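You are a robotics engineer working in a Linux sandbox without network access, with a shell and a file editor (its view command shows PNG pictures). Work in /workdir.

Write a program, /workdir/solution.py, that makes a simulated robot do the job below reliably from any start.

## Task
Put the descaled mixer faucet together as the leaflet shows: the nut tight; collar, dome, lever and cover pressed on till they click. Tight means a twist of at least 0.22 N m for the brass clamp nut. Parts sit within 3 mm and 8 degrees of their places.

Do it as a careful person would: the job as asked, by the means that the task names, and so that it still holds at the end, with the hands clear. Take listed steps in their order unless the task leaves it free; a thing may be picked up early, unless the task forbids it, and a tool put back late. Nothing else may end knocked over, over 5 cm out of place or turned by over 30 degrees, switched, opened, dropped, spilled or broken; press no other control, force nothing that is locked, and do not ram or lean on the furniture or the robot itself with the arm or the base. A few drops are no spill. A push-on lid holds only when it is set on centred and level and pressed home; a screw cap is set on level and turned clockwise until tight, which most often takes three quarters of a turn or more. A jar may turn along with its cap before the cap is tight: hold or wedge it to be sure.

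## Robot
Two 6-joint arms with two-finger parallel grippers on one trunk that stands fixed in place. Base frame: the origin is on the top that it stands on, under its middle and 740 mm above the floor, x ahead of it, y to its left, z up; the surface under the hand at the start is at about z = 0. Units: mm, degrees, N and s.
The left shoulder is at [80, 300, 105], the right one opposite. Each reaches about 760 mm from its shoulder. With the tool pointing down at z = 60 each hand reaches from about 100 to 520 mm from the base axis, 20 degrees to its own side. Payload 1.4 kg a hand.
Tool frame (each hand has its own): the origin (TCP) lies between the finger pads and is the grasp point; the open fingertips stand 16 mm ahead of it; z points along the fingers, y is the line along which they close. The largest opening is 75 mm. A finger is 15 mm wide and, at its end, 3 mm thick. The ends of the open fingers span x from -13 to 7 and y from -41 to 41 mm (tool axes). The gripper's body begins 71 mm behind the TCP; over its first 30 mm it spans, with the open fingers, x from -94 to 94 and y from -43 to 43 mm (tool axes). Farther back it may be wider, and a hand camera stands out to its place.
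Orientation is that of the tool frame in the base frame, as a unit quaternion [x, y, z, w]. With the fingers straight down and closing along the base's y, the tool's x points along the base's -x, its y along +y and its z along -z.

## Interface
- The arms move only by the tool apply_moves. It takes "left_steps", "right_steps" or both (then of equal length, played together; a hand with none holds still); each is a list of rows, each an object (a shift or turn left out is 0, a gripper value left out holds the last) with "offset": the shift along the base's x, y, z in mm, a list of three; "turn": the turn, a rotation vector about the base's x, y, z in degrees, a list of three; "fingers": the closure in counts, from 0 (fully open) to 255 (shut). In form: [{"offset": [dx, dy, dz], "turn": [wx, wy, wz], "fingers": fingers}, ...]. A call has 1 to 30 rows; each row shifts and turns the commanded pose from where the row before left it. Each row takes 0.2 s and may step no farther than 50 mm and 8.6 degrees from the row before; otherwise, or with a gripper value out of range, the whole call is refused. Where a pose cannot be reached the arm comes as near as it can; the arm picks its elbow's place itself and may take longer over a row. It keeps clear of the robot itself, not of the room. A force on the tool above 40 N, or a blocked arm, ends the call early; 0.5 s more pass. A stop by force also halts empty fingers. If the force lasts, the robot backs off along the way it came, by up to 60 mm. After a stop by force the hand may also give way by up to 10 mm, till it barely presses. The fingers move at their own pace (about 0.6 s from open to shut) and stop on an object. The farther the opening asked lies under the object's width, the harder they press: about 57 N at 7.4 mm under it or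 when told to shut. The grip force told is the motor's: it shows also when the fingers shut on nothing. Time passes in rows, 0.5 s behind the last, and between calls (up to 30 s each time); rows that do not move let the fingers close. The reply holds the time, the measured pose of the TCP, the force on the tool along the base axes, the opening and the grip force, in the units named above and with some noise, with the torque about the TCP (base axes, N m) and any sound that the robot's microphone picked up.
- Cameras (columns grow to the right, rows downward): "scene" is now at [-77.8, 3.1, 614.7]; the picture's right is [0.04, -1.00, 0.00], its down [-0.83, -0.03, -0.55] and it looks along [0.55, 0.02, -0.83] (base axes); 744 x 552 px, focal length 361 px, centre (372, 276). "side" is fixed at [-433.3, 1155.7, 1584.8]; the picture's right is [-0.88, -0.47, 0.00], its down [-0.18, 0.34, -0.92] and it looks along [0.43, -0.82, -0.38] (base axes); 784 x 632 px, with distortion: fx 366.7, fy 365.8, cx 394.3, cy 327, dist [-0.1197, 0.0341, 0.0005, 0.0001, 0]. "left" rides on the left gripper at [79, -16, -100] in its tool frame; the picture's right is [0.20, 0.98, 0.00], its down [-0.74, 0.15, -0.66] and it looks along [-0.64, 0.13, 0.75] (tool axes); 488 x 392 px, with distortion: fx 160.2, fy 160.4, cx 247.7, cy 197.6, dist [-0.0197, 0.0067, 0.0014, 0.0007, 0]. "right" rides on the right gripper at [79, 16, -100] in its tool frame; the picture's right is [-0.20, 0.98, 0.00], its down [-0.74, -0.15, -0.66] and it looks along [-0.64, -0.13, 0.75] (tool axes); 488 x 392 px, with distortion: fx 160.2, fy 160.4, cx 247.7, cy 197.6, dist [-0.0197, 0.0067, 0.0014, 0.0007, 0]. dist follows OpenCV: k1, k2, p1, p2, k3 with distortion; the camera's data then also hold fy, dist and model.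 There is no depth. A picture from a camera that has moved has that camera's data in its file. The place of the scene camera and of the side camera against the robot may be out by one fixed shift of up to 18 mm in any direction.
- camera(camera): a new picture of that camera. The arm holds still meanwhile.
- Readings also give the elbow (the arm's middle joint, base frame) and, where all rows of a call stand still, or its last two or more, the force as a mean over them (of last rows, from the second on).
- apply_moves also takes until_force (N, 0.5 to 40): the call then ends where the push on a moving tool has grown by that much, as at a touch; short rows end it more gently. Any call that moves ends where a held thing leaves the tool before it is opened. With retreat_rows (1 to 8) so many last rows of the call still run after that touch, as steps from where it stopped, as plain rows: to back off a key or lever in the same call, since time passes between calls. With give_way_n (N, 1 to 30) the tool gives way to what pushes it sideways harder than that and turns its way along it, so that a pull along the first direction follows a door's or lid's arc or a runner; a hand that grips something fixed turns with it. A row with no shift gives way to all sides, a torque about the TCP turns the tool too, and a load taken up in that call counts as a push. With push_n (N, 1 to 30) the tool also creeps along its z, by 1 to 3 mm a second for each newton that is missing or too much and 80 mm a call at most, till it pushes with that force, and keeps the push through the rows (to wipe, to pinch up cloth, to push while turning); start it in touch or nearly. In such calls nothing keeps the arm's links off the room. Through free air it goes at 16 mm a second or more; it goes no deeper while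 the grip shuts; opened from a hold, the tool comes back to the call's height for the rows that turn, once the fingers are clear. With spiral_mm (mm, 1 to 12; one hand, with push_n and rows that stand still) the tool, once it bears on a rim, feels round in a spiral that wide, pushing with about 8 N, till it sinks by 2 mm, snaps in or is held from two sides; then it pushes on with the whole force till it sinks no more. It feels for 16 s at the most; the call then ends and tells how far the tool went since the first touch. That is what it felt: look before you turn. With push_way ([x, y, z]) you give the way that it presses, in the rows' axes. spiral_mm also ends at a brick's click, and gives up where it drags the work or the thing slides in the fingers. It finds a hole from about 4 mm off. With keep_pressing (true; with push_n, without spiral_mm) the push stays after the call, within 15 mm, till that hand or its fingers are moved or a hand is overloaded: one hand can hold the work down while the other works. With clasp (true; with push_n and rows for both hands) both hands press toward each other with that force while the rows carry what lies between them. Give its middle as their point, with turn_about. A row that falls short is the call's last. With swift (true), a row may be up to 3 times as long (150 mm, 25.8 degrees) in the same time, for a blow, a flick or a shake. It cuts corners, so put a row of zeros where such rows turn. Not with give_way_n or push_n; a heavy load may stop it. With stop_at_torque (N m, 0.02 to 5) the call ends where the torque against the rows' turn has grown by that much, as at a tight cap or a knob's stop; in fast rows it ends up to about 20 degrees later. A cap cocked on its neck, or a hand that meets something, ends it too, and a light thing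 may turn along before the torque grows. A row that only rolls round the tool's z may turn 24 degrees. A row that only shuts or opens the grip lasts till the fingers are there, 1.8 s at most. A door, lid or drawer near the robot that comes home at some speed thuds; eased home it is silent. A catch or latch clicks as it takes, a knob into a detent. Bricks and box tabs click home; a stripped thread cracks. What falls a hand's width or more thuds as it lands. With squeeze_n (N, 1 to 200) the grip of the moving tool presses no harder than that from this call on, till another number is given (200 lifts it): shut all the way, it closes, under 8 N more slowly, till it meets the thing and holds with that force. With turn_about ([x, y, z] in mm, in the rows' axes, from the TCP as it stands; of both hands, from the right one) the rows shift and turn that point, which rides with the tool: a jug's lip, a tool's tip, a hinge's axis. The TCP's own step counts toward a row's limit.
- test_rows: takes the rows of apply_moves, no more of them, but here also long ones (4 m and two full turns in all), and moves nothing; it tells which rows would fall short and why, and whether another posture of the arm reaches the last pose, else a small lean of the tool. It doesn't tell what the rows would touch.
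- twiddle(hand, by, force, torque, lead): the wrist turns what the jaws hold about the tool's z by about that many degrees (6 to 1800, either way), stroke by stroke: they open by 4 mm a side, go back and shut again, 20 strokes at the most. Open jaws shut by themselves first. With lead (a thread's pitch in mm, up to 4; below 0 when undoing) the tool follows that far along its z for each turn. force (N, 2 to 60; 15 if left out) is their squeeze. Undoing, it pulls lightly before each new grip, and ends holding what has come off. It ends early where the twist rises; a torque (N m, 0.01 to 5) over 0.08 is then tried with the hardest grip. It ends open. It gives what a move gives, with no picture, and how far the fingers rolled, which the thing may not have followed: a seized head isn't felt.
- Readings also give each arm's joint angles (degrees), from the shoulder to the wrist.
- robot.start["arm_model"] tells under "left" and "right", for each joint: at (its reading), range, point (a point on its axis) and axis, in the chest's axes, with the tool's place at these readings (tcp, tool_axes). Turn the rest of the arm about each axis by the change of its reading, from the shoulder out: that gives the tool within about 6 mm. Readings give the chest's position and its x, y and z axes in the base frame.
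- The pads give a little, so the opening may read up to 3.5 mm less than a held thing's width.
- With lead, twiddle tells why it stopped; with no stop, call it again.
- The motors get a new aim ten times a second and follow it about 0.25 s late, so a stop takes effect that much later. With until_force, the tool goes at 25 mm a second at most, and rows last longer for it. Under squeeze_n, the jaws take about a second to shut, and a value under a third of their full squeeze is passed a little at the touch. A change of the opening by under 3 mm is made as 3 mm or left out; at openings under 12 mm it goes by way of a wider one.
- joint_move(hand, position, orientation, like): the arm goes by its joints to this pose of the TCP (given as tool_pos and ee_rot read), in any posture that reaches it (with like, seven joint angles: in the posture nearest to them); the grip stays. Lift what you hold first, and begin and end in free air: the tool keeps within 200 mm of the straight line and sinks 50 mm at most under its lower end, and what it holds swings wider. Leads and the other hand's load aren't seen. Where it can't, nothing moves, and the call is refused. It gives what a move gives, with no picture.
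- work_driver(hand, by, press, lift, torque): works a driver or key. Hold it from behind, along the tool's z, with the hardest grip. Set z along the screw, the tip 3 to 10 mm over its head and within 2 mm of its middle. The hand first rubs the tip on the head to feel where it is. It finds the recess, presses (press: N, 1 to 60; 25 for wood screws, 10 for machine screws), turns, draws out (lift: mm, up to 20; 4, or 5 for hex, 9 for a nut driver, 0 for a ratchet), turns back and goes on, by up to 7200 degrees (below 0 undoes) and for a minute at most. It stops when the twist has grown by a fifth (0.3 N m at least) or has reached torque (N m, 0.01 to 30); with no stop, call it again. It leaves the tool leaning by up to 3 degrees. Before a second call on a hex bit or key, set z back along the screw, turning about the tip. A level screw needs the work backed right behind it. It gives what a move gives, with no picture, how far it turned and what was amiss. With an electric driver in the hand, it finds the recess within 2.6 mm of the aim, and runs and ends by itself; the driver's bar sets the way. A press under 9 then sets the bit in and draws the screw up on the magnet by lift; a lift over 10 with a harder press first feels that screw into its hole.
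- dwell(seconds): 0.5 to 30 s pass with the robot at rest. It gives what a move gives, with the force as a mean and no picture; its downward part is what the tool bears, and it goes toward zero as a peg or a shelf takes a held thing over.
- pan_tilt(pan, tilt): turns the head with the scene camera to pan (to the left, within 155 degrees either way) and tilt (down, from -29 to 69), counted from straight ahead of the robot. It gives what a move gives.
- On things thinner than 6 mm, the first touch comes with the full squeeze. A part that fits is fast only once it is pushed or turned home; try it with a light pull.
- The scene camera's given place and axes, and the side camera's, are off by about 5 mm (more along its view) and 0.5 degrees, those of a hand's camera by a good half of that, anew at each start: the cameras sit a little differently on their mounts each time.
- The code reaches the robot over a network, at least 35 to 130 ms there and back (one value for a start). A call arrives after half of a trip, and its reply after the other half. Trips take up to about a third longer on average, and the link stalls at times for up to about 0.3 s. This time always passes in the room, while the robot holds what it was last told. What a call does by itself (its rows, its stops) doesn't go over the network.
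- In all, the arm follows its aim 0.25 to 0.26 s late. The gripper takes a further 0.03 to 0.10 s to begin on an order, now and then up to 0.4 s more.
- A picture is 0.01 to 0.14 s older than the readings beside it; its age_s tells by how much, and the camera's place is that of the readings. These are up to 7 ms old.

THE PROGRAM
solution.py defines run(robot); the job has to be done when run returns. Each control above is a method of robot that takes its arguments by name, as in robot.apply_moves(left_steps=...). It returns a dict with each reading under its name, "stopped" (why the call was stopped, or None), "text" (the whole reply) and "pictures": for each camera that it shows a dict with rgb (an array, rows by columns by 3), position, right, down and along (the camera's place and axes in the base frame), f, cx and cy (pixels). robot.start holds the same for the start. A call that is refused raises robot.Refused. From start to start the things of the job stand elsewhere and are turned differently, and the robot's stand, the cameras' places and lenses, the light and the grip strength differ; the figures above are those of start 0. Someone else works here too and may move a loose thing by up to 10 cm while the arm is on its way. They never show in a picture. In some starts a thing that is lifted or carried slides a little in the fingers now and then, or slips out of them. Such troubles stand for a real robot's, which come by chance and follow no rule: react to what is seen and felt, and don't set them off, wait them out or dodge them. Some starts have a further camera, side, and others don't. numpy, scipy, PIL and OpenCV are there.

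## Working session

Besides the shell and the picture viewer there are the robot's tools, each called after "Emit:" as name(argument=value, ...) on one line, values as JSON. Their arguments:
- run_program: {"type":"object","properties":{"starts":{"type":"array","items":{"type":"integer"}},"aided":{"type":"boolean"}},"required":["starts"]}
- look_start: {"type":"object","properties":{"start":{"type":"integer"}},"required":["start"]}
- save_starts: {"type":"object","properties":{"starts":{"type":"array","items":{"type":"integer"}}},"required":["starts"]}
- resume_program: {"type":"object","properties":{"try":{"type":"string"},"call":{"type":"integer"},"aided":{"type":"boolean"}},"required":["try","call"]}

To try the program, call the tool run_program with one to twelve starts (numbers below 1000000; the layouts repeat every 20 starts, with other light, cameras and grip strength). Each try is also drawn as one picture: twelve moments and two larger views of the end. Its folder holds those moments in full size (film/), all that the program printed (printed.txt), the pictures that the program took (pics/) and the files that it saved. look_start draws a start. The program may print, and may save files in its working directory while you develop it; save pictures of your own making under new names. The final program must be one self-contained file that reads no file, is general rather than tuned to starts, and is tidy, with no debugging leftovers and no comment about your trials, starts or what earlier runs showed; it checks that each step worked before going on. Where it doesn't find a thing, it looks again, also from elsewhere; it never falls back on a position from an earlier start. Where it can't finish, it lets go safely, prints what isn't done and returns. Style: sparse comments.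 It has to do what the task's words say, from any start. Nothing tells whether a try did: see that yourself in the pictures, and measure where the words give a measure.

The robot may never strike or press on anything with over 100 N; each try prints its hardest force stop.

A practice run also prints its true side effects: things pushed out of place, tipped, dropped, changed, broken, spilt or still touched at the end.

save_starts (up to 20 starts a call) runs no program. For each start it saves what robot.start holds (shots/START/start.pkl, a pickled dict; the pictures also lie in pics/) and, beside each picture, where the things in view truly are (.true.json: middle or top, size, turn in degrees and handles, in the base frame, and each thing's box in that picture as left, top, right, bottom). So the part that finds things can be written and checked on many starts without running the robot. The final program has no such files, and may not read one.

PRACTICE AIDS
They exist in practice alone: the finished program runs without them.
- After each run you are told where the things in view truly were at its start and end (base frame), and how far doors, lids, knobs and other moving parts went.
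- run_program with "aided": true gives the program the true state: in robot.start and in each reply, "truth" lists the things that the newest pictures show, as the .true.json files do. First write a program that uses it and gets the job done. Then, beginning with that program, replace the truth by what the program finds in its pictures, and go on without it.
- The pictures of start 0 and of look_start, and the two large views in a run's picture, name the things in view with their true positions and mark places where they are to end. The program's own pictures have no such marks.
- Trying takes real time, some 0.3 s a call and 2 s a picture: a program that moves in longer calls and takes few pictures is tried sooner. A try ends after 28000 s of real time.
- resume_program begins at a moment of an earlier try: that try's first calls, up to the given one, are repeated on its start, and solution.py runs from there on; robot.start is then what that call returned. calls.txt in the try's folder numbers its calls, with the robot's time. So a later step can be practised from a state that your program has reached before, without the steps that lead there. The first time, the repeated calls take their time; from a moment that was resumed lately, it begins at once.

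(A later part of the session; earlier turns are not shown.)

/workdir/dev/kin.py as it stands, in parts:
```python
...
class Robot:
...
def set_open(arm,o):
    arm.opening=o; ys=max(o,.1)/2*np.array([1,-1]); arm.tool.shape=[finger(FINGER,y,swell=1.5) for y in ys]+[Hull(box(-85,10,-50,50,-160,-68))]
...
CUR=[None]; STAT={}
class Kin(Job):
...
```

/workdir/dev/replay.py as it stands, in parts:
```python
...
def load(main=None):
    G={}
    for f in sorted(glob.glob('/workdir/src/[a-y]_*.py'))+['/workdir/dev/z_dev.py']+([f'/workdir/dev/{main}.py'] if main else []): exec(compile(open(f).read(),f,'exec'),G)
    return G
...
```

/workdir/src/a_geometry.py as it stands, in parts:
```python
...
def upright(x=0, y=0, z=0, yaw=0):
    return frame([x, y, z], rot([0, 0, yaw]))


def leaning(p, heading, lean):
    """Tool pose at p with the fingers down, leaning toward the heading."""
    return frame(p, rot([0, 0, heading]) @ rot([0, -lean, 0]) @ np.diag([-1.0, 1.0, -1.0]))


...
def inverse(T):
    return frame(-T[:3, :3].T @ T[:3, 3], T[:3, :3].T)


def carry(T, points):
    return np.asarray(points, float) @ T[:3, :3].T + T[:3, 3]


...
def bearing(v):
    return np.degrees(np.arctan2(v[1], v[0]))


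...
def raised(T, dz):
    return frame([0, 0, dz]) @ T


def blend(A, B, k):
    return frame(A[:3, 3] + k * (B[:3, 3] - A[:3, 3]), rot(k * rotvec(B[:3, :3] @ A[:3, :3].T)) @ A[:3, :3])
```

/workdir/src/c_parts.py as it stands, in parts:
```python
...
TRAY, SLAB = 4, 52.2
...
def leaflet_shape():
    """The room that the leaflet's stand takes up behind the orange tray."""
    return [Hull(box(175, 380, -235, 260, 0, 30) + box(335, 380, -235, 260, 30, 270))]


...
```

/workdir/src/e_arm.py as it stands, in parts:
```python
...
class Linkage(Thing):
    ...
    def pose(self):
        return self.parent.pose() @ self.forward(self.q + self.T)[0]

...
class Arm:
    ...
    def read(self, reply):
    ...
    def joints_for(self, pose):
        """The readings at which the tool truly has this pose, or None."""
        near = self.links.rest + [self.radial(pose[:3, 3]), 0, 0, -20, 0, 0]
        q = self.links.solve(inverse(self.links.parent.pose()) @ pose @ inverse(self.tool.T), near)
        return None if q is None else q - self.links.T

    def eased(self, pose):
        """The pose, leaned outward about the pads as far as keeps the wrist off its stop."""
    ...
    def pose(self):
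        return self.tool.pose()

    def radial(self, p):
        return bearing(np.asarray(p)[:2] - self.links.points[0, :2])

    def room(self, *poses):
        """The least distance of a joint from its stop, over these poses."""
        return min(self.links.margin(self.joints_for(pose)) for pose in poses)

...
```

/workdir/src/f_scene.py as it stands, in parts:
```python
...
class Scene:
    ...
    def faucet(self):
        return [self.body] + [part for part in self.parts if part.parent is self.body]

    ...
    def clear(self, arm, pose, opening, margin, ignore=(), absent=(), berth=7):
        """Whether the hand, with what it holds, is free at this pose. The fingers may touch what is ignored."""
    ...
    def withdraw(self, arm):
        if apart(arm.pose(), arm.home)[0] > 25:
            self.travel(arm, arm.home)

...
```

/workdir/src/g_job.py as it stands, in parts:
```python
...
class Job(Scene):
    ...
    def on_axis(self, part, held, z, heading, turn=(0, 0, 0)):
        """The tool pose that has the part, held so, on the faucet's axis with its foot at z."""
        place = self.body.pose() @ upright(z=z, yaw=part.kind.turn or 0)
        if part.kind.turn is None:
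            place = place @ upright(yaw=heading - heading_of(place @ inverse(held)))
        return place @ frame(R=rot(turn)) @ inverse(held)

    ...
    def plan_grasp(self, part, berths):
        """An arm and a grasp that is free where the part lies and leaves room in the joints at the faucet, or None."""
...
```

```bash
cd /workdir; ls runs/037_start283 | head -30; sed -n 655,662p runs/037_start283/calls.txt | cut -c1-250; sed -n 1,70p dev/z_dev.py | cut -c1-220
```

```text
calls.pkl
calls.txt
ck_0.pkl
ck_0a.pkl
ck_1.pkl
ck_10.pkl
ck_10a.pkl
ck_1a.pkl
ck_2.pkl
ck_2a.pkl
ck_3.pkl
ck_3a.pkl
ck_4.pkl
ck_4a.pkl
ck_5.pkl
ck_5a.pkl
ck_6.pkl
ck_6a.pkl
ck_7.pkl
ck_7a.pkl
ck_8.pkl
ck_8a.pkl
ck_9.pkl
ck_9a.pkl
ck_s.pkl
film
film.png
log.txt
pics
printed.txt
655 1027.4 s apply_moves
656 1029.8 s apply_moves
657 1029.8 s camera
658 1049.3 s test_rows
659 1050.6 s apply_moves
660 1052.4 s apply_moves
661 1055.0 s apply_moves
662 1056.0 s apply_moves
# ================= development only
import pickle, time, traceback, os
np.set_printoptions(precision=1, suppress=True, linewidth=220)
DEV = dict(n=0, job=None, log=None, truth={}, calls=[], t0=time.time())
def truth_pose(t):
    n=t['name']; T=upright(t['centre'][0],t['centre'][1],t['foot_top_z'][0],t['yaw']-90)
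    return T@upright({'swivel spout':-70.5,'mixer lever':-33,'blue mixer cartridge':-1.5}.get(n,0))
class Recorder:
    def __init__(s, robot): s._r=robot; s.start=robot.start; s.Refused=robot.Refused; s.note(robot.start)
    def note(s, r):
        if r.get('truth'):
            for n in {t['name'] for t in r['truth']}:
                new=[t for t in r['truth'] if t['name']==n]; old=DEV['truth'].get(n,[])
                if 'ring' in n and len(new)==1 and old: old=sorted(old,key=lambda t:np.linalg.norm(np.subtract(t['centre'],new[0]['centre'])))[-1:]; new+=[t for t in old if t['centre']!=new[0]['centre']]
                DEV['truth'][n]=new
    def __getattr__(s, name):
        def call(**kw):
            r=getattr(s._r,name)(**kw); s.note(r)
            DEV['calls'].append((name,kw,{k:(v if k!='pictures' else {c:dict(p,rgb=cv2.imencode('.png',p['rgb'])[1]) for c,p in v.items() if name=='camera'}) for k,v in r.items()}))
            if name not in('test_rows','camera'):
                extra=[l for l in r['text'].split('\n') if l.strip() and 'joints allow' not in l and not l.startswith(('left_','right_','chest','head pan','time','stops so far'))]
                if r.get('stopped') or extra: say('   ',name,'stopped:',r.get('stopped'),'|',' '.join(extra)[:260])
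            return r
        return call
def say(*a): print(*a,file=DEV['log'],flush=True)
def overlay(shot,things,sc=2):
    w=shot.camera.world; B=w.blockers(shot); im=(255*(shot.rgb/255.)**.8).astype(np.uint8); C=shot.camera.pose()
    im=cv2.resize(im,None,fx=sc,fy=sc,interpolation=cv2.INTER_CUBIC)
    for t in things:
        for u in np.round((shot.trace(t.shape,t.pose(),C,B)[1]+.5)*sc-.5).astype(int): im[u[1],u[0]]=(255,0,255) if t.parent is None else (0,255,255)
    return im[::-1,::-1]
def true_of(thing):
    ts=[t for n,l in DEV['truth'].items() if thing.name in n for t in l]
    return min(ts,key=lambda t:np.linalg.norm(truth_pose(t)[:3,3]-thing.pose()[:3,3])) if ts else None
def short(n): return {'white glide ring':'WR','black seal ring':'BR','faucet body':'body'}.get(n,n[:4])
def note(tag,part=None,shots=None,**kw):
    job=DEV['job']; s=f"[{DEV.get('base',0)+len(DEV['calls'])}] {tag}"
    if part is not None:
        near=job.body.present and np.hypot(*job.standing(part)[:2,3])<40
        T=job.standing(part) if near else part.pose(); s+=f" {short(part.name)} {'on' if near else 'at'} {T[:3,3]} t{tilt(T):.1f} y{bearing(T[:3,0]):.1f}"
        if part.parent is not None and part.parent.name=='palm' and shots:
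            x=inverse(frame(PAD))@part.parent.T; s+=f" palm {x[:3,3].round().astype(int)}{rotvec(x[:3,:3]).round().astype(int)}"
        t=true_of(part)
        if t and shots:
            P=truth_pose(t)
            if near and 'faucet body' in DEV['truth']: P=inverse(truth_pose(DEV['truth']['faucet body'][0]))@P
            s+=f" TRUE {P[:3,3].round().astype(int)} t{t['tilt']} y{bearing(P[:3,0]):.0f}"
    if shots:
        for x in shots:
            s+=' |'
            for t,v in getattr(x,'met',{}).items():
                if v or t is part or t is job.body: s+=f" {short(t.name)}{v:.2f}".replace('0.','.')
                if part is None and v and true_of(t):
                    P=truth_pose(true_of(t)); d=np.r_[t.pose()[:3,3]-P[:3,3],wrap(bearing(t.pose()[:3,0])-bearing(P[:3,0]))].round().astype(int)
                    s+='('+','.join(map(str,d[:3 if hasattr(t,'kind') and t.kind.turn is None else 4]))+')'
        DEV['n']+=1; s+=f" #{DEV['n']}"
        cv2.imwrite(f"v{DEV['n']:03d}.jpg",np.hstack([overlay(x,[t for t in job.world.things if t.present and t.shape and t.name not in('tool','camera','prop')]) for x in shots])[:,:,::-1],[1,92])
    say(s,*[f"{k}={np.round(v,2 if abs(np.asarray(v)).max()<1 else 1) if not isinstance(v,str) else v}" for k,v in kw.items()])
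def checkpoint(job,name):
    w=job.world; ix={id(t):k for k,t in enumerate(w.things)}
    plain=lambda o:{k:v for k,v in vars(o).items() if isinstance(v,(np.ndarray,float,int,bool,str)) and k not in('cloud','gape')}
    st=dict(cov=w.cov,things=[(None if t.parent is None else ix[id(t.parent)],plain(t)) for t in w.things],arms=[plain(a) for a in job.arms],job=(job.arms.index(job.worker),job.heading,job.lean,job.taken),start=DEV['star
    pickle.dump(st,open(f"ck_{name}.pkl",'wb')); say('CHECKPOINT',name,'call',DEV.get('base',0)+len(DEV['calls']),'cpu',round(time.process_time()))
def resume(robot,path):
    st=pickle.load(open('/workdir/runs/'+path,'rb')); DEV['start']=robot.start=st['start']; DEV['truth']=st['truth']; job=DEV['job']=Job(robot); w=job.world; w.cov=st['cov']
    for t,(p,d) in zip(w.things,st['things']): vars(t).update(d); t.parent=None if p is None else w.things[p]
    r=robot.dwell(seconds=0.5); k,job.heading,job.lean,job.taken=st['job']; job.worker=job.arms[k]
    for a,d in zip(job.arms,st['arms']): vars(a).update(d); a.read(r)
    for p in job.parts:
        if p.parent is not None: p.shape=p.kind.shape()
```

```bash
cd /workdir; python - <<'E'
import pickle,collections,re
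for s in (283,323,320,322,326):
    C=pickle.load(open(f'runs/037_start{s}/calls.pkl','rb'))
    c=collections.Counter(); first={}
    for k,(n,kw,r) in enumerate(C):
        if n=='test_rows' and 'every row is in reach' not in r['text']:
            t=re.sub(r'[-\d.]+','#',r['text'])[:150]; c[t]+=1; first.setdefault(t,[]).append(k+1)
    print(s,len(C))
    for t,n in c.most_common(5): print('  ',n,first[t][:8],repr(t))
    if s==283: print(C[657][2]['text'][:400], C[657][1])
E
```

```text
Traceback (most recent call last):
  File "<stdin>", line 5, in <module>
ValueError: too many values to unpack (expected 3)
```

```bash
cd /workdir; sed -n 70,100p dev/z_dev.py | cut -c1-260; python - <<'E'
import pickle
C=pickle.load(open('/workdir/runs/037_start283/calls.pkl','rb')); print(type(C),len(C),[type(x) for x in C][:3])
E
```

```text
        if p.parent is not None: p.shape=p.kind.shape()
    return job
def run(robot):
    DEV['log']=open('log.txt','w'); rec=Recorder(robot)
    try:
        DEV['start']=dict(robot.start); RES=globals().get('RESUME')
        if RES: DEV['base']=RES[1]
        job=DEV['job']=resume(rec,RES[0]) if RES else Job(rec); main(job)
    except Exception:
        say(traceback.format_exc()); print(traceback.format_exc()[-150:])
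    say('wall',round(time.time()-DEV['t0']),'cpu',round(time.process_time()))
    pickle.dump((DEV['start'],DEV['calls']),open('calls.pkl','wb'))
<class 'tuple'> 2 [<class 'dict'>, <class 'list'>]
```

```bash
cd /workdir; python - <<'E'
import pickle,collections,re
for s in (283,323,320,322,326):
    C=pickle.load(open(f'runs/037_start{s}/calls.pkl','rb'))[1]
    c=collections.Counter(); first={}
    for k,(n,kw,r) in enumerate(C):
        if n=='test_rows' and 'every row is in reach' not in r['text']:
            t=re.sub(r'[-\d.]+','#',r['text'])[:150]; c[t]+=1; first.setdefault(t,[]).append(k+1)
    print(s,len(C))
    for t,n in c.most_common(4): print('  ',n,first[t][:8],repr(t))
    if s==283: print(C[657][2]['text'][:400], C[657][1])
E
```

```text
283 2084
   59 [637, 638, 639, 640, 665, 666, 667, 668] 'right hand would fall short: row #, # (row #: the arm would meet the other arm; short by # mm and # degrees; no clear posture reaches the last pose fr'
   2 [334, 336] "right hand would fall short: row #, # (row #: the arm would meet the robot's body; short by # mm and # degrees; no clear posture reaches the last pose"
   1 [335] "right hand would fall short: row # (row #: the arm would meet the robot's body; short by # mm and # degrees; no clear posture reaches the last pose fr"
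every row is in reach {'left_steps': [{'offset': [np.float64(2.7922826982090214), np.float64(3.24150123006541), np.float64(-21.799070016539105)], 'turn': [np.float64(1.0218105937354556), np.float64(0.740344838886157), np.float64(2.147871079622452)]}]}
323 874
   79 [567, 568, 569, 570, 571, 573, 574, 575] 'right hand would fall short: row #, # (row #: the arm would meet the other arm; short by # mm and # degrees; no clear posture reaches the last pose fr'
   2 [267, 269] "right hand would fall short: row #, # (row #: the arm would meet the robot's body; short by # mm and # degrees; no clear posture reaches the last pose"
   1 [268] "right hand would fall short: row # (row #: the arm would meet the robot's body; short by # mm and # degrees; no clear posture reaches the last pose fr"
   1 [572] 'right hand would fall short: row #, # (row #: the arm would meet the other arm; short by # mm and # degrees; another posture of the arm reaches the la'
320 892
   14 [390, 391, 392, 393, 414, 415, 416, 417] "right hand would fall short: row # (row #: the arm would meet the robot's body; short by # mm and # degrees; no clear posture reaches the last pose fr"
   2 [885, 886] 'left hand would fall short: row #, #, #, # (row #: the arm would meet the other arm; short by # mm and # degrees; another posture of the arm reaches t'
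   1 [420] "right hand would fall short: row #, # (row #: the arm would meet the robot's body; short by # mm and # degrees; no clear posture reaches the last pose"
   1 [887] 'left hand would fall short: row #, #, # (row #: the arm would meet the other arm; short by # mm and # degrees; another posture of the arm reaches the '
322 730
   2 [544, 545] 'left hand would fall short: row #, # (row #: the arm would meet the other arm; short by # mm and # degrees; no clear posture reaches the last pose fro'
   1 [113] 'right hand would fall short: row # (row #: the arm would meet the other arm; short by # mm and # degrees; another posture of the arm reaches the last '
   1 [546] 'left hand would fall short: row # (row #: the arm would meet the other arm; short by # mm and # degrees; no clear posture reaches the last pose from h'
   1 [719] 'left hand would fall short: row #, #, #, #, #, # (row #: the arm would meet the other arm; short by # mm and # degrees; another posture of the arm rea'
326 1059
   15 [397, 398, 400, 401, 402, 403, 404, 406] "right hand would fall short: row #, # (row #: the arm would meet the robot's body; short by # mm and # degrees; no clear posture reaches the last pose"
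   5 [399, 405, 407, 411, 415] "right hand would fall short: row # (row #: the arm would meet the robot's body; short by # mm and # degrees; no clear posture reaches the last pose fr"
```

```bash
cd /workdir; grep -n STRETCHED old/src_032/*.py | head -3; cat > dev/ckk.py <<'E'
"""helpers: load a checkpoint into the kinematic simulator"""
import sys; _a=sys.argv; sys.argv=_a[:1]
exec(open('/workdir/dev/kin.py').read().split("if __name__")[0]); sys.argv=_a
def load(path):
    st=pickle.load(open('/workdir/runs/'+path,'rb')); r=Robot(); r.start=st['start']; job=Kin(r); w=job.world; w.cov=st['cov']
    for t,(p,d) in zip(w.things,st['things']): vars(t).update(d); t.parent=None if p is None else w.things[p]
    k,job.heading,job.lean,job.taken=st['job']; job.worker=job.arms[k]
    for a,d in zip(job.arms,st['arms']): vars(a).update(d); set_open(a,a.opening)
    for p in job.parts:
        if p.parent is not None: p.shape=p.kind.shape()
    job.leaflet.shape=leaflet_shape(); job.spots=[p.pose()[:2,3] for p in job.parts if p.kind.lies==TRAY]
    STAT.update(n=0,moves=0,elbow=99,turns=[],blind=set())
    return job
np.set_printoptions(precision=1,suppress=True,linewidth=200)
E
cat > /tmp/t1.py <<'E'
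exec(open('/workdir/dev/ckk.py').read())
job=load('037_start283/ck_8.pkl'); part=job.parts[9]; CUR[0]=part
print(job.body.pose()[:3,3], bearing(job.body.pose()[:3,0]))
arm=job.arms[1]
grasp=part.grasp(arm,-19.2,42)
held=inverse(grasp)@part.pose()
for z in (214,200,183):
    P=job.on_axis(part,held,z,0); print(z,arm.joints_for(P),arm.room(P),job.clear(arm,P,part.gape,2,job.faucet(),[job.arms[0]]))
print(arm.links.range.T)
P=raised(grasp,60); print(arm.joints_for(P))
H=job.on_axis(part,held,214,0)
for h in (214,240,265,290):
  for k in np.linspace(0,1,6):
    Q=blend(P,H,k); Q=raised(Q,h-Q[2,3]); print(h,round(k,1),arm.joints_for(arm.eased(Q)),end=' | ')
    print(round(arm.room(arm.eased(Q)),1))
print(job.plan_grasp(part,(26,18,10))[0].side)
E
OMP_NUM_THREADS=1 python /tmp/t1.py
```

```text
[ 307.7 -142.9   -0. ] 176.18758268868268
214 [ 68.1  36.3  35.4  72.1 114.5  37. ] 7.375423733212749 True
200 [ 68.1  33.   44.7  66.2 114.5  37. ] 16.6621552804505 True
183 [ 68.1  30.5  52.9  60.5 114.5  37. ] 24.907706357472456 True
[[-148.  -88.    2.  -88.    2. -118.]
 [ 173.  118.  175.   88.  178.  118.]]
[ 47.3 -22.6 139.   22.4 105.6  23.9]
214 0.0 [ 47.1 -21.6 108.3  52.2 105.5  23.7] | 35.8
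214 0.2 [ 54.2 -12.7 101.8  51.4 109.1  28.7] | 36.6
214 0.4 [ 59.2  -3.2  93.3  51.7 111.4  32.1] | 36.3
214 0.6 [ 63.    6.9  82.5  53.4 112.9  34.4] | 34.6
214 0.8 [ 65.9  18.1  68.3  57.  113.9  36. ] | 31.0
214 1.0 [ 68.1  32.1  47.3  64.4 114.5  37. ] | 19.3
240 0.0 [ 47.1 -19.7 100.9  57.7 105.4  23.7] | 30.3
240 0.2 [ 54.1 -11.1  94.3  57.2 109.1  28.6] | 30.8
240 0.4 [ 59.2  -1.6  85.6  57.8 111.4  32. ] | 30.2
240 0.6 [ 63.    8.7  74.1  59.8 112.9  34.4] | 28.2
240 0.8 [ 65.8  20.7  58.3  64.3 113.9  36. ] | 23.7
240 1.0 [ 68.1  39.1  28.5  76.2 114.5  37. ] | 0.5
265 0.0 [ 47.  -17.4  93.1  63.2 105.4  23.7] | 24.8
265 0.2 [ 54.1  -8.9  86.3  63.  109.1  28.6] | 25.0
265 0.4 [ 59.2   0.6  77.2  64.  111.4  32. ] | 24.0
265 0.6 [ 62.9  11.4  64.7  66.6 112.9  34.4] | 21.4
265 0.8 [ 65.8  24.9  45.6  72.8 113.9  35.9] | 15.2
265 1.0 [ 68.3  34.5  32.7  71.9 115.   36.8] | 4.7
290 0.0 [ 47.  -14.6  84.5  68.8 105.4  23.7] | 19.2
290 0.2 [ 54.1  -6.   77.4  69.1 109.   28.6] | 18.9
290 0.4 [ 59.2   3.7  67.4  70.6 111.4  32. ] | 17.4
290 0.6 [ 62.9  15.4  52.8  74.5 112.9  34.3] | 13.5
290 0.8 [ 65.9  29.2  32.5  80.  114.1  35.9] | 4.5
290 1.0 [ 68.5  30.7  35.4  68.  115.5  36.6] | 7.4
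right
```

```bash
cd /workdir; grep -n -E "SETBACK|find|confirm|move over" runs/037_start326/log.txt | sed -n 8,30p | cut -c1-190; python - <<'E'
import pickle,numpy as np
np.set_printoptions(precision=0,suppress=True)
C=pickle.load(open(f'/workdir/runs/037_start326/calls.pkl','rb'))[1]
pos=None
for k in range(388,420):
    n,kw,r=C[k]
    if n=='test_rows':
        st=kw.get('right_steps') or kw.get('left_steps'); print(k+1,list(kw)[0][0],[(np.round(x['offset']).astype(int).tolist(),np.round(x['turn']).astype(int).tolist()) for x in st],r['text'][22:200].replace('the arm would meet the','').replace('no clear posture reaches the last pose','ncp'))
    else: print(k+1,n,np.round(r.get('right_tool_pos',0)))
E
```

```text
101:[441] confirm cart at [ 247.  -153.6    4. ] t0.0 y63.7 TRUE [ 231 -168   -5] t90 y61 | body.68 yell.70 oran.72 #61 met=0.65
102:[447] move over cart at [ 247.  -153.6    4. ] t0.0 y63.7 arm=right lean=0 swing=25.6 to=[ 227.  -145.8]
106:[469] find | body.72(4,5,0,2) yell.67(11,5,0,2) oran.78(-5,-6,0,1) cart.77(9,16,8,1) #64 joints=[ 0.7  0.2 -0.  -3.1 -2.6  2.1]
107:[473] confirm cart at [ 228.5 -145.7    1.6] t10.1 y120.2 TRUE [ 220 -162   -5] t90 y119 | body.68 yell.71 #65 met=0.72
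108:[475] move over cart at [ 228.5 -145.7    1.6] t10.1 y120.2 arm=right lean=-36 swing=75.8 to=[ 244.3 -145.8]
112:[497] find | body.60(4,5,0,2) yell.67(11,5,0,2) oran.79(-4,-7,0,1) cart.55(11,4,0,28) #68 joints=[ 0.7  0.1  0.1 -3.2 -2.7  2.2]
113:[501] find | body.62(4,5,0,2) yell.69(11,6,0,2) oran.70(-4,-6,0,1) cart.49(11,4,0,-48) #69 joints=[ 0.7  0.1  0.1 -3.2 -2.7  2.2]
114:[505] find | body.64(4,5,0,2) yell.69(11,6,0,2) oran.79(-4,-6,0,1) cart.57(11,3,0,-47) #70 joints=[ 0.7  0.1  0.1 -3.2 -2.7  2.2]
115:[509] find | body.64(5,5,0,2) yell.59(11,6,0,2) cart.73(12,-4,-4,4) #71 joints=[-1.8  0.6  0.2  0.5 -2.1  3.1]
116:[513] find | body.65(5,5,0,2) yell.59(11,5,0,2) oran.71(-3,-1,0,1) cart.69(12,2,0,2) #72 joints=[-1.9  0.6  0.2  0.4 -1.9  3.1]
117:[517] find | body.60(5,5,0,2) yell.54(11,5,0,2) cart.67(11,1,0,4) #73 joints=[-1.8  0.5  0.3  0.2 -1.8  3.2]
118:[521] find | body.67(5,5,0,2) yell.66(11,5,0,2) oran.74(-3,-1,0,1) cart.59(12,4,0,3) #74 joints=[ 0.6  0.1  0.1 -3.2 -2.7  2.1]
119:[525] find | body.59(5,5,0,2) yell.68(11,5,0,2) cart.46(11,4,0,3) #75 joints=[ 0.6  0.1  0.1 -3.2 -2.7  2.2]
120:[529] find | body.61(4,5,0,2) oran.68(-4,1,0,1) #76 joints=[-1.7  0.4  0.4  0.3 -1.9  3.3]
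121:[533] find | body.70(4,5,0,2) yell.71(11,6,0,2) oran.84(-4,1,0,2) cart.53(12,4,0,1) #77 joints=[ 0.7  0.   0.1 -3.1 -2.7  2.1]
122:[533] SETBACK the cartridge is nowhere to be seen
123:[540] find | body.67(4,5,0,2) yell.68(11,6,0,2) oran.71(-4,1,0,2) cart.59(11,4,0,4) #78 joints=[ 0.7  0.   0.1 -3.1 -2.7  2.1]
124:[544] find | body.63(4,5,0,2) yell.71(11,6,0,2) oran.70(-4,1,0,2) cart.56(11,4,0,1) #79 joints=[ 0.7  0.   0.1 -3.1 -2.7  2.1]
125:[548] find | body.67(4,5,0,2) yell.67(11,6,0,2) oran.73(-4,1,0,2) cart.56(11,3,0,4) #80 joints=[ 0.7  0.   0.1 -3.1 -2.7  2.1]
126:[552] find | body.61(4,5,0,2) yell.65(11,6,0,2) cart.66(11,-1,0,1) #81 joints=[-1.7  0.4  0.4  0.3 -1.9  3.4]
127:[556] find | body.68(4,5,0,2) yell.61(11,6,0,2) oran.84(-4,1,0,1) cart.69(12,2,0,6) #82 joints=[-1.7  0.4  0.4  0.3 -1.9  3.4]
128:[560] find | body.61(4,5,0,2) yell.54(11,5,0,2) cart.63(11,-1,0,3) #83 joints=[-1.7  0.4  0.5  0.2 -1.8  3.4]
129:[564] find | body.67(4,5,0,2) yell.68(11,6,0,2) oran.70(-4,1,0,1) cart.59(12,3,0,4) #84 joints=[ 0.6  0.   0.1 -3.1 -2.7  2.1]
389 apply_moves [ 221. -231.   63.]
390 apply_moves [ 221. -231.   62.]
391 apply_moves [ 216. -228.   68.]
392 apply_moves [ 216. -228.   68.]
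393 apply_moves [ 214. -228.   59.]
394 apply_moves [ 216. -228.   56.]
395 apply_moves [ 215. -229.  116.]
396 apply_moves [ 215. -229.  116.]
397 r [([-4, 2, -11], [-3, -29, 64]), ([0, 0, -60], [0, 0, 0])] short: row 1, 2 (row 1:  robot's body; short by 1.0 mm and 8.0 degrees; ncp from here; it does with the tool turned by [-
398 r [([-4, 2, -10], [-2, -25, 65]), ([0, 0, -60], [0, 0, 0])] short: row 1, 2 (row 1:  robot's body; short by 1.0 mm and 4.0 degrees; ncp from here; it does with the tool turned by [-
399 r [([-4, 2, -10], [-6, -28, 55]), ([0, 0, -60], [0, 0, 0])] short: row 2 (row 2:  robot's body; short by 60.0 mm and 0.0 degrees; ncp from here; it does with the tool turned by [-12
400 r [([-4, 2, -12], [-3, -33, 64]), ([0, 0, -60], [0, 0, 0])] short: row 1, 2 (row 1:  robot's body; short by 2.0 mm and 10.0 degrees; ncp from here; it does with the tool turned by [
401 r [([-4, 2, -11], [1, -29, 74]), ([0, 0, -60], [0, 0, 0])] short: row 1, 2 (row 1:  robot's body; short by 2.0 mm and 15.0 degrees; ncp from here; it does with the tool turned by [
402 r [([-4, 2, -11], [-7, -33, 54]), ([0, 0, -60], [0, 0, 0])] short: row 1, 2 (row 1:  robot's body; short by 1.0 mm and 3.0 degrees; ncp from here; it does with the tool turned by [-
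403 r [([-4, 2, -13], [-4, -37, 63]), ([0, 0, -60], [0, 0, 0])] short: row 1, 2 (row 1:  robot's body; short by 2.0 mm and 13.0 degrees; ncp from here; it does with the tool turned by [
404 r [([-5, 2, -13], [0, -33, 73]), ([0, 0, -60], [0, 0, 0])] short: row 1, 2 (row 1:  robot's body; short by 3.0 mm and 18.0 degrees; ncp from here; it does with the tool turned by [
405 r [([-3, 2, -9], [-5, -24, 55]), ([0, 0, -60], [0, 0, 0])] short: row 2 (row 2:  robot's body; short by 48.0 mm and 0.0 degrees; ncp from here; it does with the tool turned by [-12
406 r [([-4, 2, -10], [1, -25, 74]), ([0, 0, -60], [0, 0, 0])] short: row 1, 2 (row 1:  robot's body; short by 2.0 mm and 11.0 degrees; ncp from here; it does with the tool turned by [
407 r [([-3, 2, -8], [-9, -28, 45]), ([0, 0, -60], [0, 0, 0])] short: row 2 (row 2:  robot's body; short by 9.0 mm and 0.0 degrees; ncp from here; it does with the tool turned by [-12.
408 r [([-4, 3, -11], [4, -29, 83]), ([0, 0, -60], [0, 0, 0])] short: row 1, 2 (row 1:  robot's body; short by 3.0 mm and 22.0 degrees; ncp from here; it does with the tool turned by [
409 r [([-3, 1, -12], [-8, -37, 54]), ([0, 0, -60], [0, 0, 0])] short: row 1, 2 (row 1:  robot's body; short by 1.0 mm and 7.0 degrees; ncp from here; it does with the tool turned by [-
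410 r [([-4, 2, -14], [-5, -41, 63]), ([0, 0, -60], [0, 0, 0])] short: row 1, 2 (row 1:  robot's body; short by 3.0 mm and 16.0 degrees; ncp from here; it does with the tool turned by [
411 r [([-3, 2, -9], [-11, -32, 45]), ([0, 0, -60], [0, 0, 0])] short: row 2 (row 2:  robot's body; short by 29.0 mm and 0.0 degrees; ncp from here; it does with the tool turned by [-11
412 r [([-5, 3, -14], [0, -37, 73]), ([0, 0, -60], [0, 0, 0])] short: row 1, 2 (row 1:  robot's body; short by 4.0 mm and 20.0 degrees; ncp from here; it does with the tool turned by [
413 r [([-5, 3, -13], [5, -33, 83]), ([0, 0, -60], [0, 0, 0])] short: row 1, 2 (row 1:  robot's body; short by 4.0 mm and 26.0 degrees; ncp from here; it does with the tool turned by [
414 r [([-3, 1, -13], [-9, -41, 54]), ([0, 0, -60], [0, 0, 0])] short: row 1, 2 (row 1:  robot's body; short by 2.0 mm and 9.0 degrees; ncp from here; it does with the tool turned by [-
415 r [([-2, 2, -10], [-12, -36, 45]), ([0, 0, -60], [0, 0, 0])] short: row 2 (row 2:  robot's body; short by 49.0 mm and 0.0 degrees; ncp from here; it does with the tool turned by [-9.
416 r [([-5, 3, -15], [0, -42, 72]), ([0, 0, -60], [0, 0, 0])] short: row 1, 2 (row 1:  robot's body; short by 4.0 mm and 24.0 degrees; ncp from here; it does with the tool turned by [
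417 r [([-2, 2, -7], [-14, -32, 36]), ([0, 0, -60], [0, 0, 0])] 
418 l [([-38, -152, -7], [-10, -14, -62])] 
419 l [([-38, -152, -7], [-10, -14, -62])] 
420 apply_moves [ 216. -228.  117.]
```

```bash
cd /workdir; cat > /tmp/t2.py <<'E'
exec(open('/workdir/dev/ckk.py').read())
job=load('037_start326/ck_5.pkl')
print(job.body.pose()[:3,3], bearing(job.body.pose()[:3,0]))
for a in job.arms: job.withdraw(a)
for point in (np.array([228.,-147]),np.array([247.,-153]),np.array([200.,-200])):
  for arm in job.arms:
    print(point,arm.side)
    for swing in (0,20,-20,40,-40,60,-60):
        out=[]
        for lean in (6,16,26,36):
            heading = arm.radial(point) + swing
            pose = leaning(carry(upright(*point, 0, heading), [25 - 4.8 * lean, 0, 195]), heading, lean)
            out.append(f"{arm.room(pose):.0f}{'' if job.clear(arm,pose,75,12) else 'X'}")
        print('  ',swing,out)
E
OMP_NUM_THREADS=1 python /tmp/t2.py; python - <<'E'
import pickle,numpy as np
np.set_printoptions(precision=0,suppress=True)
C=pickle.load(open(f'/workdir/runs/037_start326/calls.pkl','rb'))[1]
for k in range(490,510):
    n,kw,r=C[k]; print(k+1,n,list(kw)[:1],np.round(r.get('right_tool_pos',0)),r['text'][:60] if n=='test_rows' else '')
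E
```

```text
[323.1  42.7   0. ] 176.7283642979509
[ 228. -147.] right
   0 ['-1', '4', '5', '1']
   20 ['-1', '3', '2', '-16']
   -20 ['-1', '3', '1', '-16']
   40 ['-2', '0', '-5', '-18']
   -40 ['-2', '0', '-5', '-18']
   60 ['-4', '-4', '-11', '-21']
   -60 ['-4', '-4', '-11', '-22']
[ 228. -147.] left
   0 ['-inf', '-2', '23', '37']
   20 ['-inf', '-6', '20', '-112']
   -20 ['-inf', '-6', '20', '32']
   40 ['-inf', '-inf', '8', '-118']
   -40 ['-inf', '-inf', '8', '16']
   60 ['-inf', '-inf', '-inf', '-inf']
   -60 ['-inf', '-inf', '-inf', '-154']
[ 247. -153.] right
   0 ['-1', '5', '7', '3']
   20 ['-1', '4', '3', '-12']
   -20 ['-1', '4', '3', '-12']
   40 ['-2', '1', '-3', '-16']
   -40 ['-2', '1', '-3', '-16']
   60 ['-4', '-3', '-9', '-20']
   -60 ['-4', '-4', '-10', '-20']
[ 247. -153.] left
   0 ['-inf', '-inf', '23', '38']
   20 ['-inf', '-inf', '19', '32']
   -20 ['-inf', '-inf', '19', '32']
   40 ['-inf', '-inf', '6', '-121']
   -40 ['-inf', '-inf', '6', '16']
   60 ['-inf', '-inf', '-inf', '-inf']
   -60 ['-inf', '-inf', '-inf', '-inf']
[ 200. -200.] right
   0 ['-3', '-2', '-4', '-10']
   20 ['-3', '-3', '-11', '-38']
   -20 ['-3', '-3', '-12', '-37']
   40 ['-4', '-6', '-16', '-30']
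   -40 ['-4', '-6', '-16', '-30']
   60 ['-6', '-9', '-18', '-28']
   -60 ['-6', '-9', '-18', '-28']
[ 200. -200.] left
   0 ['-infX', '-inf', '20', '38']
   20 ['-infX', '-inf', '16', '-123']
   -20 ['-infX', '-inf', '16', '33']
   40 ['-infX', '-inf', '-0', '-190']
   -40 ['-infX', '-inf', '-191', '15']
   60 ['-infX', '-inf', '-inf', '-inf']
   -60 ['-infX', '-inf', '-inf', '-inf']
491 apply_moves ['right_steps'] [ 223. -158.   59.] 
492 apply_moves ['right_steps'] [ 224. -159.  118.] 
493 apply_moves ['right_steps'] [ 224. -159.  118.] 
494 test_rows ['right_steps'] 0 every row is in reach
495 test_rows ['right_steps'] 0 every row is in reach
496 apply_moves ['right_steps'] [ 200. -190.  196.] 
497 camera ['camera'] 0 
498 test_rows ['right_steps'] 0 every row is in reach
499 test_rows ['right_steps'] 0 every row is in reach
500 apply_moves ['right_steps'] [ 213. -119.  194.] 
501 camera ['camera'] 0 
502 test_rows ['right_steps'] 0 every row is in reach
503 test_rows ['right_steps'] 0 every row is in reach
504 apply_moves ['right_steps'] [ 200. -191.  193.] 
505 camera ['camera'] 0 
506 test_rows ['left_steps'] 0 every row is in reach
507 test_rows ['left_steps'] 0 every row is in reach
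508 apply_moves ['left_steps'] [ 200. -192.  193.] 
509 camera ['camera'] 0 
510 test_rows ['left_steps'] 0 every row is in reach
```

```bash
cd /workdir; cat > /tmp/t2.py <<'E'
exec(open('/workdir/dev/ckk.py').read())
job=load('037_start326/ck_5.pkl')
for a in job.arms: job.withdraw(a)
arm=job.arms[0]
for point in (np.array([228.,-147]),np.array([187.,-157]),np.array([200.,-200]),np.array([200.,-300])):
  for h in (160,130):
    print(point,h,end=' ')
    for swing in (0,20,40,60):
        out=[]
        for lean in (6,16,26,36):
            heading = arm.radial(point) + swing
            pose = leaning(carry(upright(*point, 0, heading), [25 - 4.8 * lean*h/195, 0, h]), heading, lean)
            out.append(f"{arm.room(pose):.0f}{'' if job.clear(arm,pose,75,12) else 'X'}")
        print('  ',swing,' '.join(out),end='')
    print()
E
OMP_NUM_THREADS=1 python /tmp/t2.py; sed -n 78,94p runs/037_start325/log.txt | cut -c1-230
```

```text
[ 228. -147.] 160    0 7 13 15 12   20 7 12 12 3   40 6 9 7 -4   60 4 5 -0 -10
[ 228. -147.] 130    0 14 21 23 22   20 14 20 22 17   40 13 17 16 9   60 11 12 9 1
[ 187. -157.] 160    0 6 9 9 4   20 6 8 6 -13   40 5 6 0 -13   60 3 2 -5 -15
[ 187. -157.] 130    0 13 17 17 14   20 13 16 15 5   40 12 13 10 -1   60 10 10 4 -5
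[ 200. -200.] 160    0 5 7 5 -3   20 5 6 1 -24   40 4 3 -4 -19   60 2 -0 -8 -18
[ 200. -200.] 130    0 12 15 13 9   20 12 14 11 -5   40 10 11 6 -7   60 9 7 1 -9
[ 200. -300.] 160    0 2 2 -2 -8   20 2 1 -9 -35   40 1 -2 -13 -27   60 -1 -5 -14 -23
[ 200. -300.] 130    0 9 9 6 -1   20 9 9 2 -25   40 8 6 -2 -17   60 6 3 -5 -15
[366] plan coll at [ 198.9 -212.8    3.9] t0.0 y179.9 arm=left heading=-94.8 lean=30.0 post=-13.2 room=29.4
[374] approach coll at [ 211.7 -171.4    4. ] t0.0 y-180.0 TRUE [ 216 -164    4] t0 y179 | body.00 yell.57 #50 met=0.52
[374] SETBACK the collar is not where it was
[378] plan coll at [ 211.7 -171.4    4. ] t0.0 y-180.0 arm=left heading=-72.2 lean=26.0 post=-13.2 room=24.7
[389] approach coll at [ 211.7 -173.7    4. ] t0.0 y-179.9 TRUE [ 216 -164    4] t0 y179 | body.00 yell.51 #51 met=0.43
[394] approach coll at [ 211.7 -173.6    4. ] t0.1 y-179.9 TRUE [ 216 -164    4] t0 y179 | body.00 #52 met=0.47
[401] gripped coll at [ 211.7 -173.6    4. ] t0.1 y-179.9 opening=54.0
[403] lifted coll at [ 213.7 -172.7   58.9] t1.5 y-179.9 palm [1 0 1][0 1 0] TRUE [ 219 -163   58] t1 y178 | #53 met=0.6 opening=54.0
CHECKPOINT 5a call 405 cpu 83
[410] SETBACK the faucet is out of sight
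[422] plan coll at [ 210.2 -174.5    4. ] t0.0 y179.6 arm=left heading=-72.4 lean=26.0 post=-13.2 room=24.1
[433] approach coll at [ 210.9 -172.9    4. ] t0.0 y179.6 TRUE [ 216 -165    4] t0 y178 | body.00 yell.54 #54 met=0.43
[436] approach coll at [ 210.9 -172.9    4. ] t0.0 y179.6 TRUE [ 216 -165    4] t0 y178 | body.00 #55 met=0.45
[441] gripped coll at [ 210.9 -172.9    4. ] t0.0 y179.6 opening=54.0
[443] lifted coll at [ 211.8 -169.3   55.8] t1.7 y179.7 palm [0 0 0][0 0 0] TRUE [ 216 -161   54] t2 y178 | #56 met=0.58 opening=54.0
CHECKPOINT 5a call 445 cpu 94
[450] SETBACK the faucet is out of sight
```

```bash
cd /workdir; sed -n 66,78p runs/037_start325/log.txt | cut -c1-230; cat runs/037_start325/printed.txt | tail -5 | cut -c1-200; python - <<'E'
import cv2,numpy as np
d='/workdir/runs/037_start325/'
import glob
ims=[cv2.imread(d+f'v{n:03d}.jpg') for n in (47,48,49,50,51,53)]
ims=[cv2.resize(i,(650,520)) if i.shape[1]<1200 else cv2.resize(i,(650,260)) for i in ims]
ims=[np.vstack([i,np.zeros((520-i.shape[0],650,3),np.uint8)]) for i in ims]
cv2.imwrite('/tmp/a.png',np.vstack([np.hstack(ims[:3]),np.hstack(ims[3:])]))
E
```

```text
[282] plan coll at [ 188.6 -160.1    4. ] t0.0 y179.9 arm=right heading=77.4 lean=26.0 post=55.0 room=26.2
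[285] approach coll at [ 187.1 -161.6    4.1] t0.0 y179.9 TRUE [ 192 -155    4] t0 y-180 | yell.55 #44 met=0.52
[289] approach coll at [ 187.  -161.6    4. ] t0.0 y180.0 TRUE [ 192 -155    4] t0 y-180 | yell.53 #45 met=0.66
[293] gripped coll at [ 187.  -161.6    4. ] t0.0 y180.0 opening=54.7
    apply_moves stopped: stopped in row 9 (right hand): the held thing left the tool; the commanded pose is now the measured one | stopped in row 9 (right hand): the held thing left the tool; the commanded pose is now the measured
[294] SETBACK the right hand lost what it held
[301] find | body.66(7,-11,0,-3) yell.59(-8,-10,0,-3) oran.75(19,-28,0,-3) coll.55(-4,-7,0) #46 joints=[-2.7  0.5  0.8  2.1  0.1  0.7]
[305] confirm coll at [ 183.5 -162.3    4. ] t0.0 y179.9 TRUE [ 187 -157    4] t0 y178 | body.58 yell.52 oran.79 #47 met=0.52
[308] plan coll at [ 183.5 -162.3    4. ] t0.0 y179.9 arm=right heading=78.1 lean=26.0 post=55.1 room=25.3
[311] approach coll at [ 182.6 -162.4    4.1] t0.0 y179.9 TRUE [ 187 -157    4] t0 y178 | body.63 yell.55 oran.51 #48 met=0.54
[314] approach coll at [ 198.9 -212.8    3.9] t0.0 y179.9 TRUE [ 216 -164    4] t0 y179 | body.63 yell.53 oran.63 #49 met=0.73
[314] SETBACK the collar is not where it was
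[366] plan coll at [ 198.9 -212.8    3.9] t0.0 y179.9 arm=left heading=-94.8 lean=30.0 post=-13.2 room=29.4
Setback: the faucet is out of sight.
Setback: the faucet is out of sight.
Setback: the faucet is out of sight.
Setback: the faucet is out of sight.
Stopped: the faucet is out of sight. Not done: collar, cartridge, nut, dome, lever, cover.
```

View /tmp/a.png

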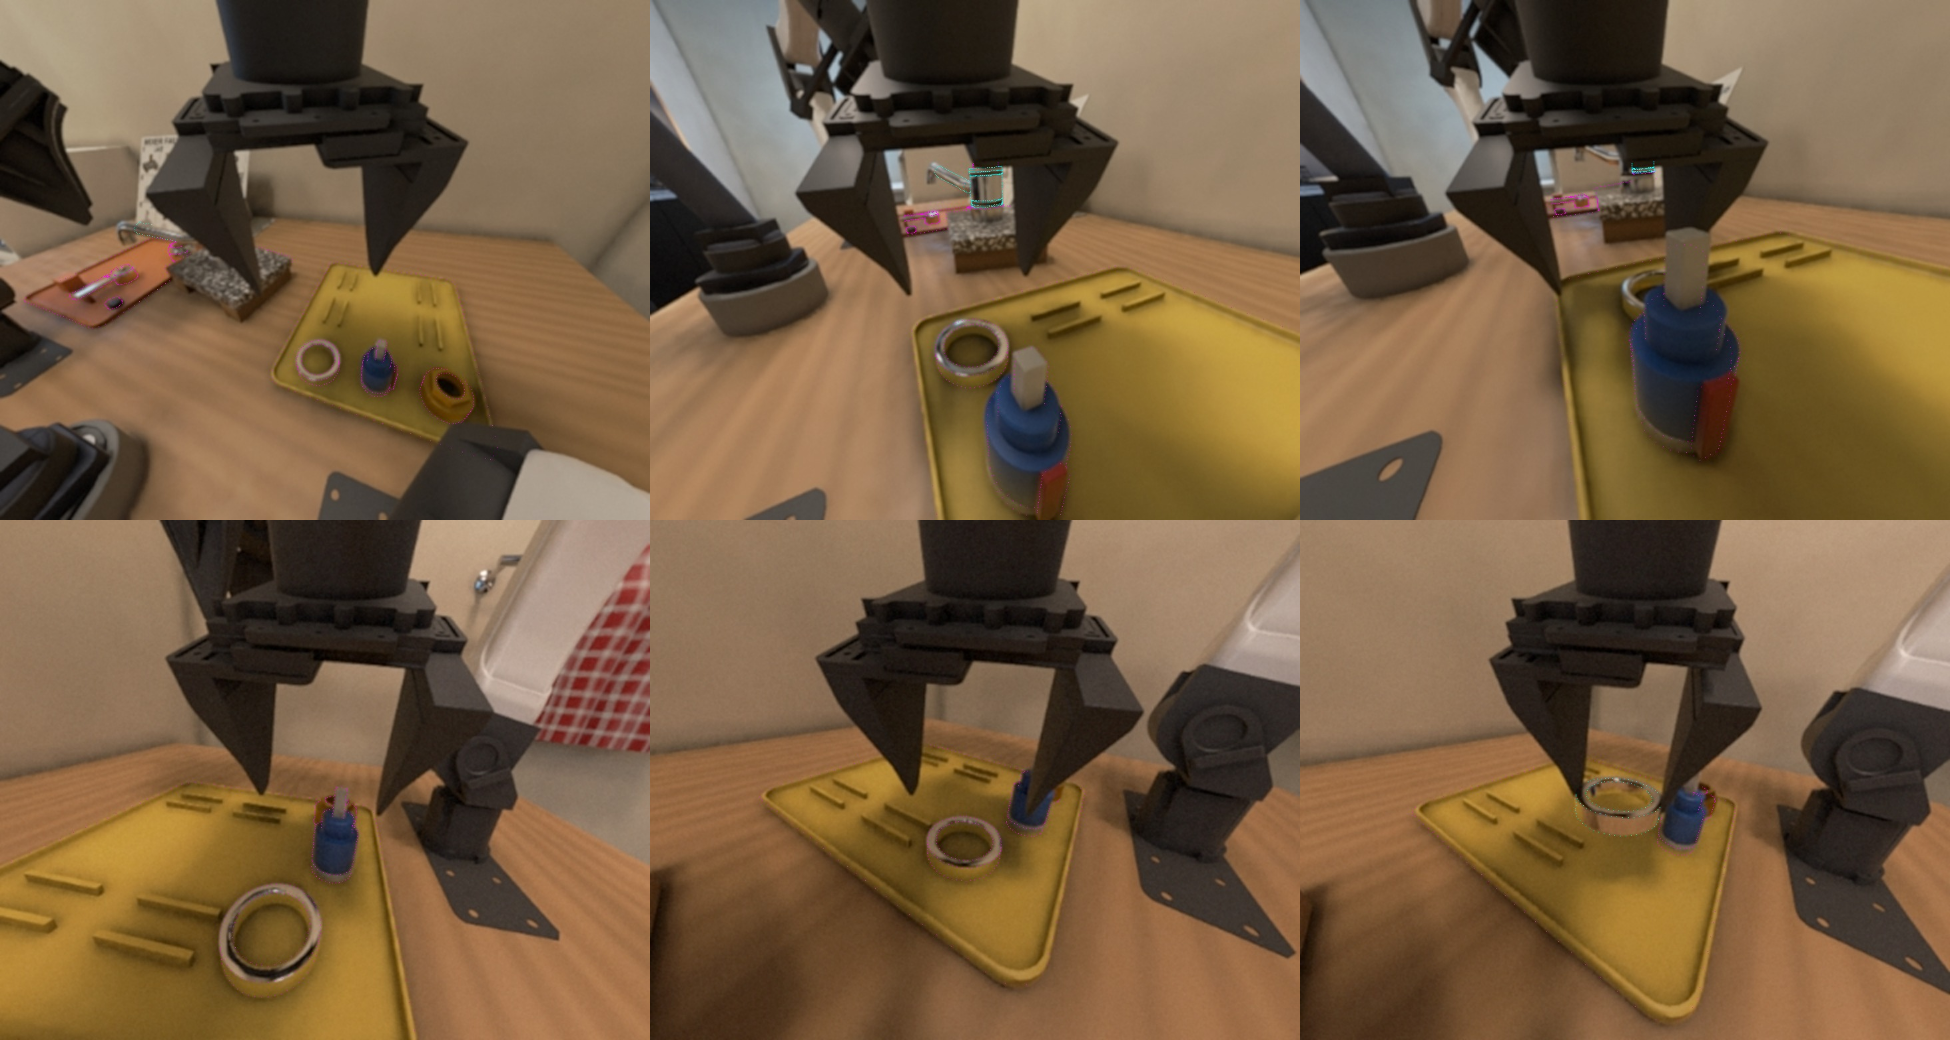

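```bash
cd /workdir; python - <<'E'
import pickle,numpy as np,cv2
np.set_printoptions(precision=0,suppress=True)
C=pickle.load(open(f'/workdir/runs/037_start325/calls.pkl','rb'))[1]
ims=[]
for k in list(range(305,316))+list(range(403,412)):
    n,kw,r=C[k]
    b=[np.round(t['centre']) for t in r.get('truth',[]) if t['name']=='faucet body']
    print(k+1,n,list(kw)[:1],np.round(r.get('right_tool_pos',0)),np.round(r.get('left_tool_pos',0)),b, r['text'][:100].replace('\n',' ') if n=='test_rows' or 'reach' in r['text'] else '')
    if n=='camera' and k>400: ims.append(cv2.imdecode(list(r['pictures'].values())[0]['rgb'],1)[::-1,::-1,::-1])
cv2.imwrite('/tmp/a.png',cv2.resize(np.hstack(ims[:2]),None,fx=1.5,fy=1.5))
E
cat > /tmp/t3.py <<'E'
exec(open('/workdir/dev/ckk.py').read())
for c in ('4','5a'):
    job=load(f'037_start325/ck_{c}.pkl'); print(job.body.pose()[:3,3], bearing(job.body.pose()[:3,0]),[a.links.T for a in job.arms],[a.tool.T[:3,3] for a in job.arms])
E
OMP_NUM_THREADS=1 python /tmp/t3.py
```

```text
306 test_rows ['right_steps'] 0 0 [array([301.,  66.,  80.])] right hand would fall short: row 1, 2 (row 1: the arm would meet the robot's body; short by 13.0 mm 
307 test_rows ['right_steps'] 0 0 [array([301.,  66.,  80.])] right hand would fall short: row 2 (row 2: the arm would meet the robot's body; short by 54.0 mm and
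308 test_rows ['right_steps'] 0 0 [array([301.,  66.,  80.])] every row is in reach
309 test_rows ['right_steps'] 0 0 [array([301.,  66.,  80.])] every row is in reach
310 apply_moves ['right_steps'] [ 186. -154.   92.] [183. 148. 197.] [array([301.,  66.,  80.])] 
311 camera ['camera'] 0 0 [array([301.,  66.,  80.])] 
312 apply_moves ['right_steps'] [ 186. -154.   91.] [183. 148. 197.] [array([301.,  66.,  80.])] 
313 apply_moves ['right_steps'] [ 184. -154.   46.] [183. 148. 197.] [array([301.,  66.,  80.])] 
314 camera ['camera'] 0 0 [array([301.,  66.,  80.])] 
315 apply_moves ['right_steps'] [ 184. -154.   46.] [183. 148. 197.] [array([301.,  66.,  80.])] 
316 apply_moves ['right_steps'] [ 183. -156.  105.] [183. 148. 197.] [array([301.,  66.,  80.])] 
404 test_rows ['left_steps'] 0 0 [array([301.,  66.,  80.])] every row is in reach
405 apply_moves ['left_steps'] [ 306. -313.  210.] [390. 241. 193.] [array([301.,  66.,  80.])] 
406 test_rows ['right_steps'] 0 0 [array([301.,  66.,  80.])] every row is in reach
407 test_rows ['right_steps'] 0 0 [array([301.,  66.,  80.])] every row is in reach
408 apply_moves ['right_steps'] [344.  99. 216.] [390. 241. 193.] [array([301.,  66.,  80.])] 
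409 camera ['camera'] 0 0 [array([301.,  66.,  80.])] 
410 camera ['camera'] 0 0 [array([301.,  66.,  80.])] 
411 apply_moves ['left_steps'] [344. 100. 217.] [392. 242. 193.] [array([301.,  66.,  80.])] 
412 apply_moves ['left_steps'] [344. 100. 217.] [390. 242. 200.] [array([301.,  66.,  80.])] 
[308.2  54.8  -0. ] 165.4738238405167 [array([-2.8,  0.6,  0.6,  2.4,  0. ,  0.6]), array([ 2.7,  0.5, -0.9, -3.5,  0.2,  0.4])] [array([-0.6,  0.4,  0.1]), array([-0.4, -0.4,  0.1])]
[405.9 218.   -0. ] 117.4679197781162 [array([-2.7,  0.4,  0.9,  2. ,  0.2,  0.8]), array([ 3.1,  1. , -0.9, -3.7,  0.7,  0.9])] [array([-0. , -0. , -0.2]), array([ 0.9, -1.6, -0.2])]
```

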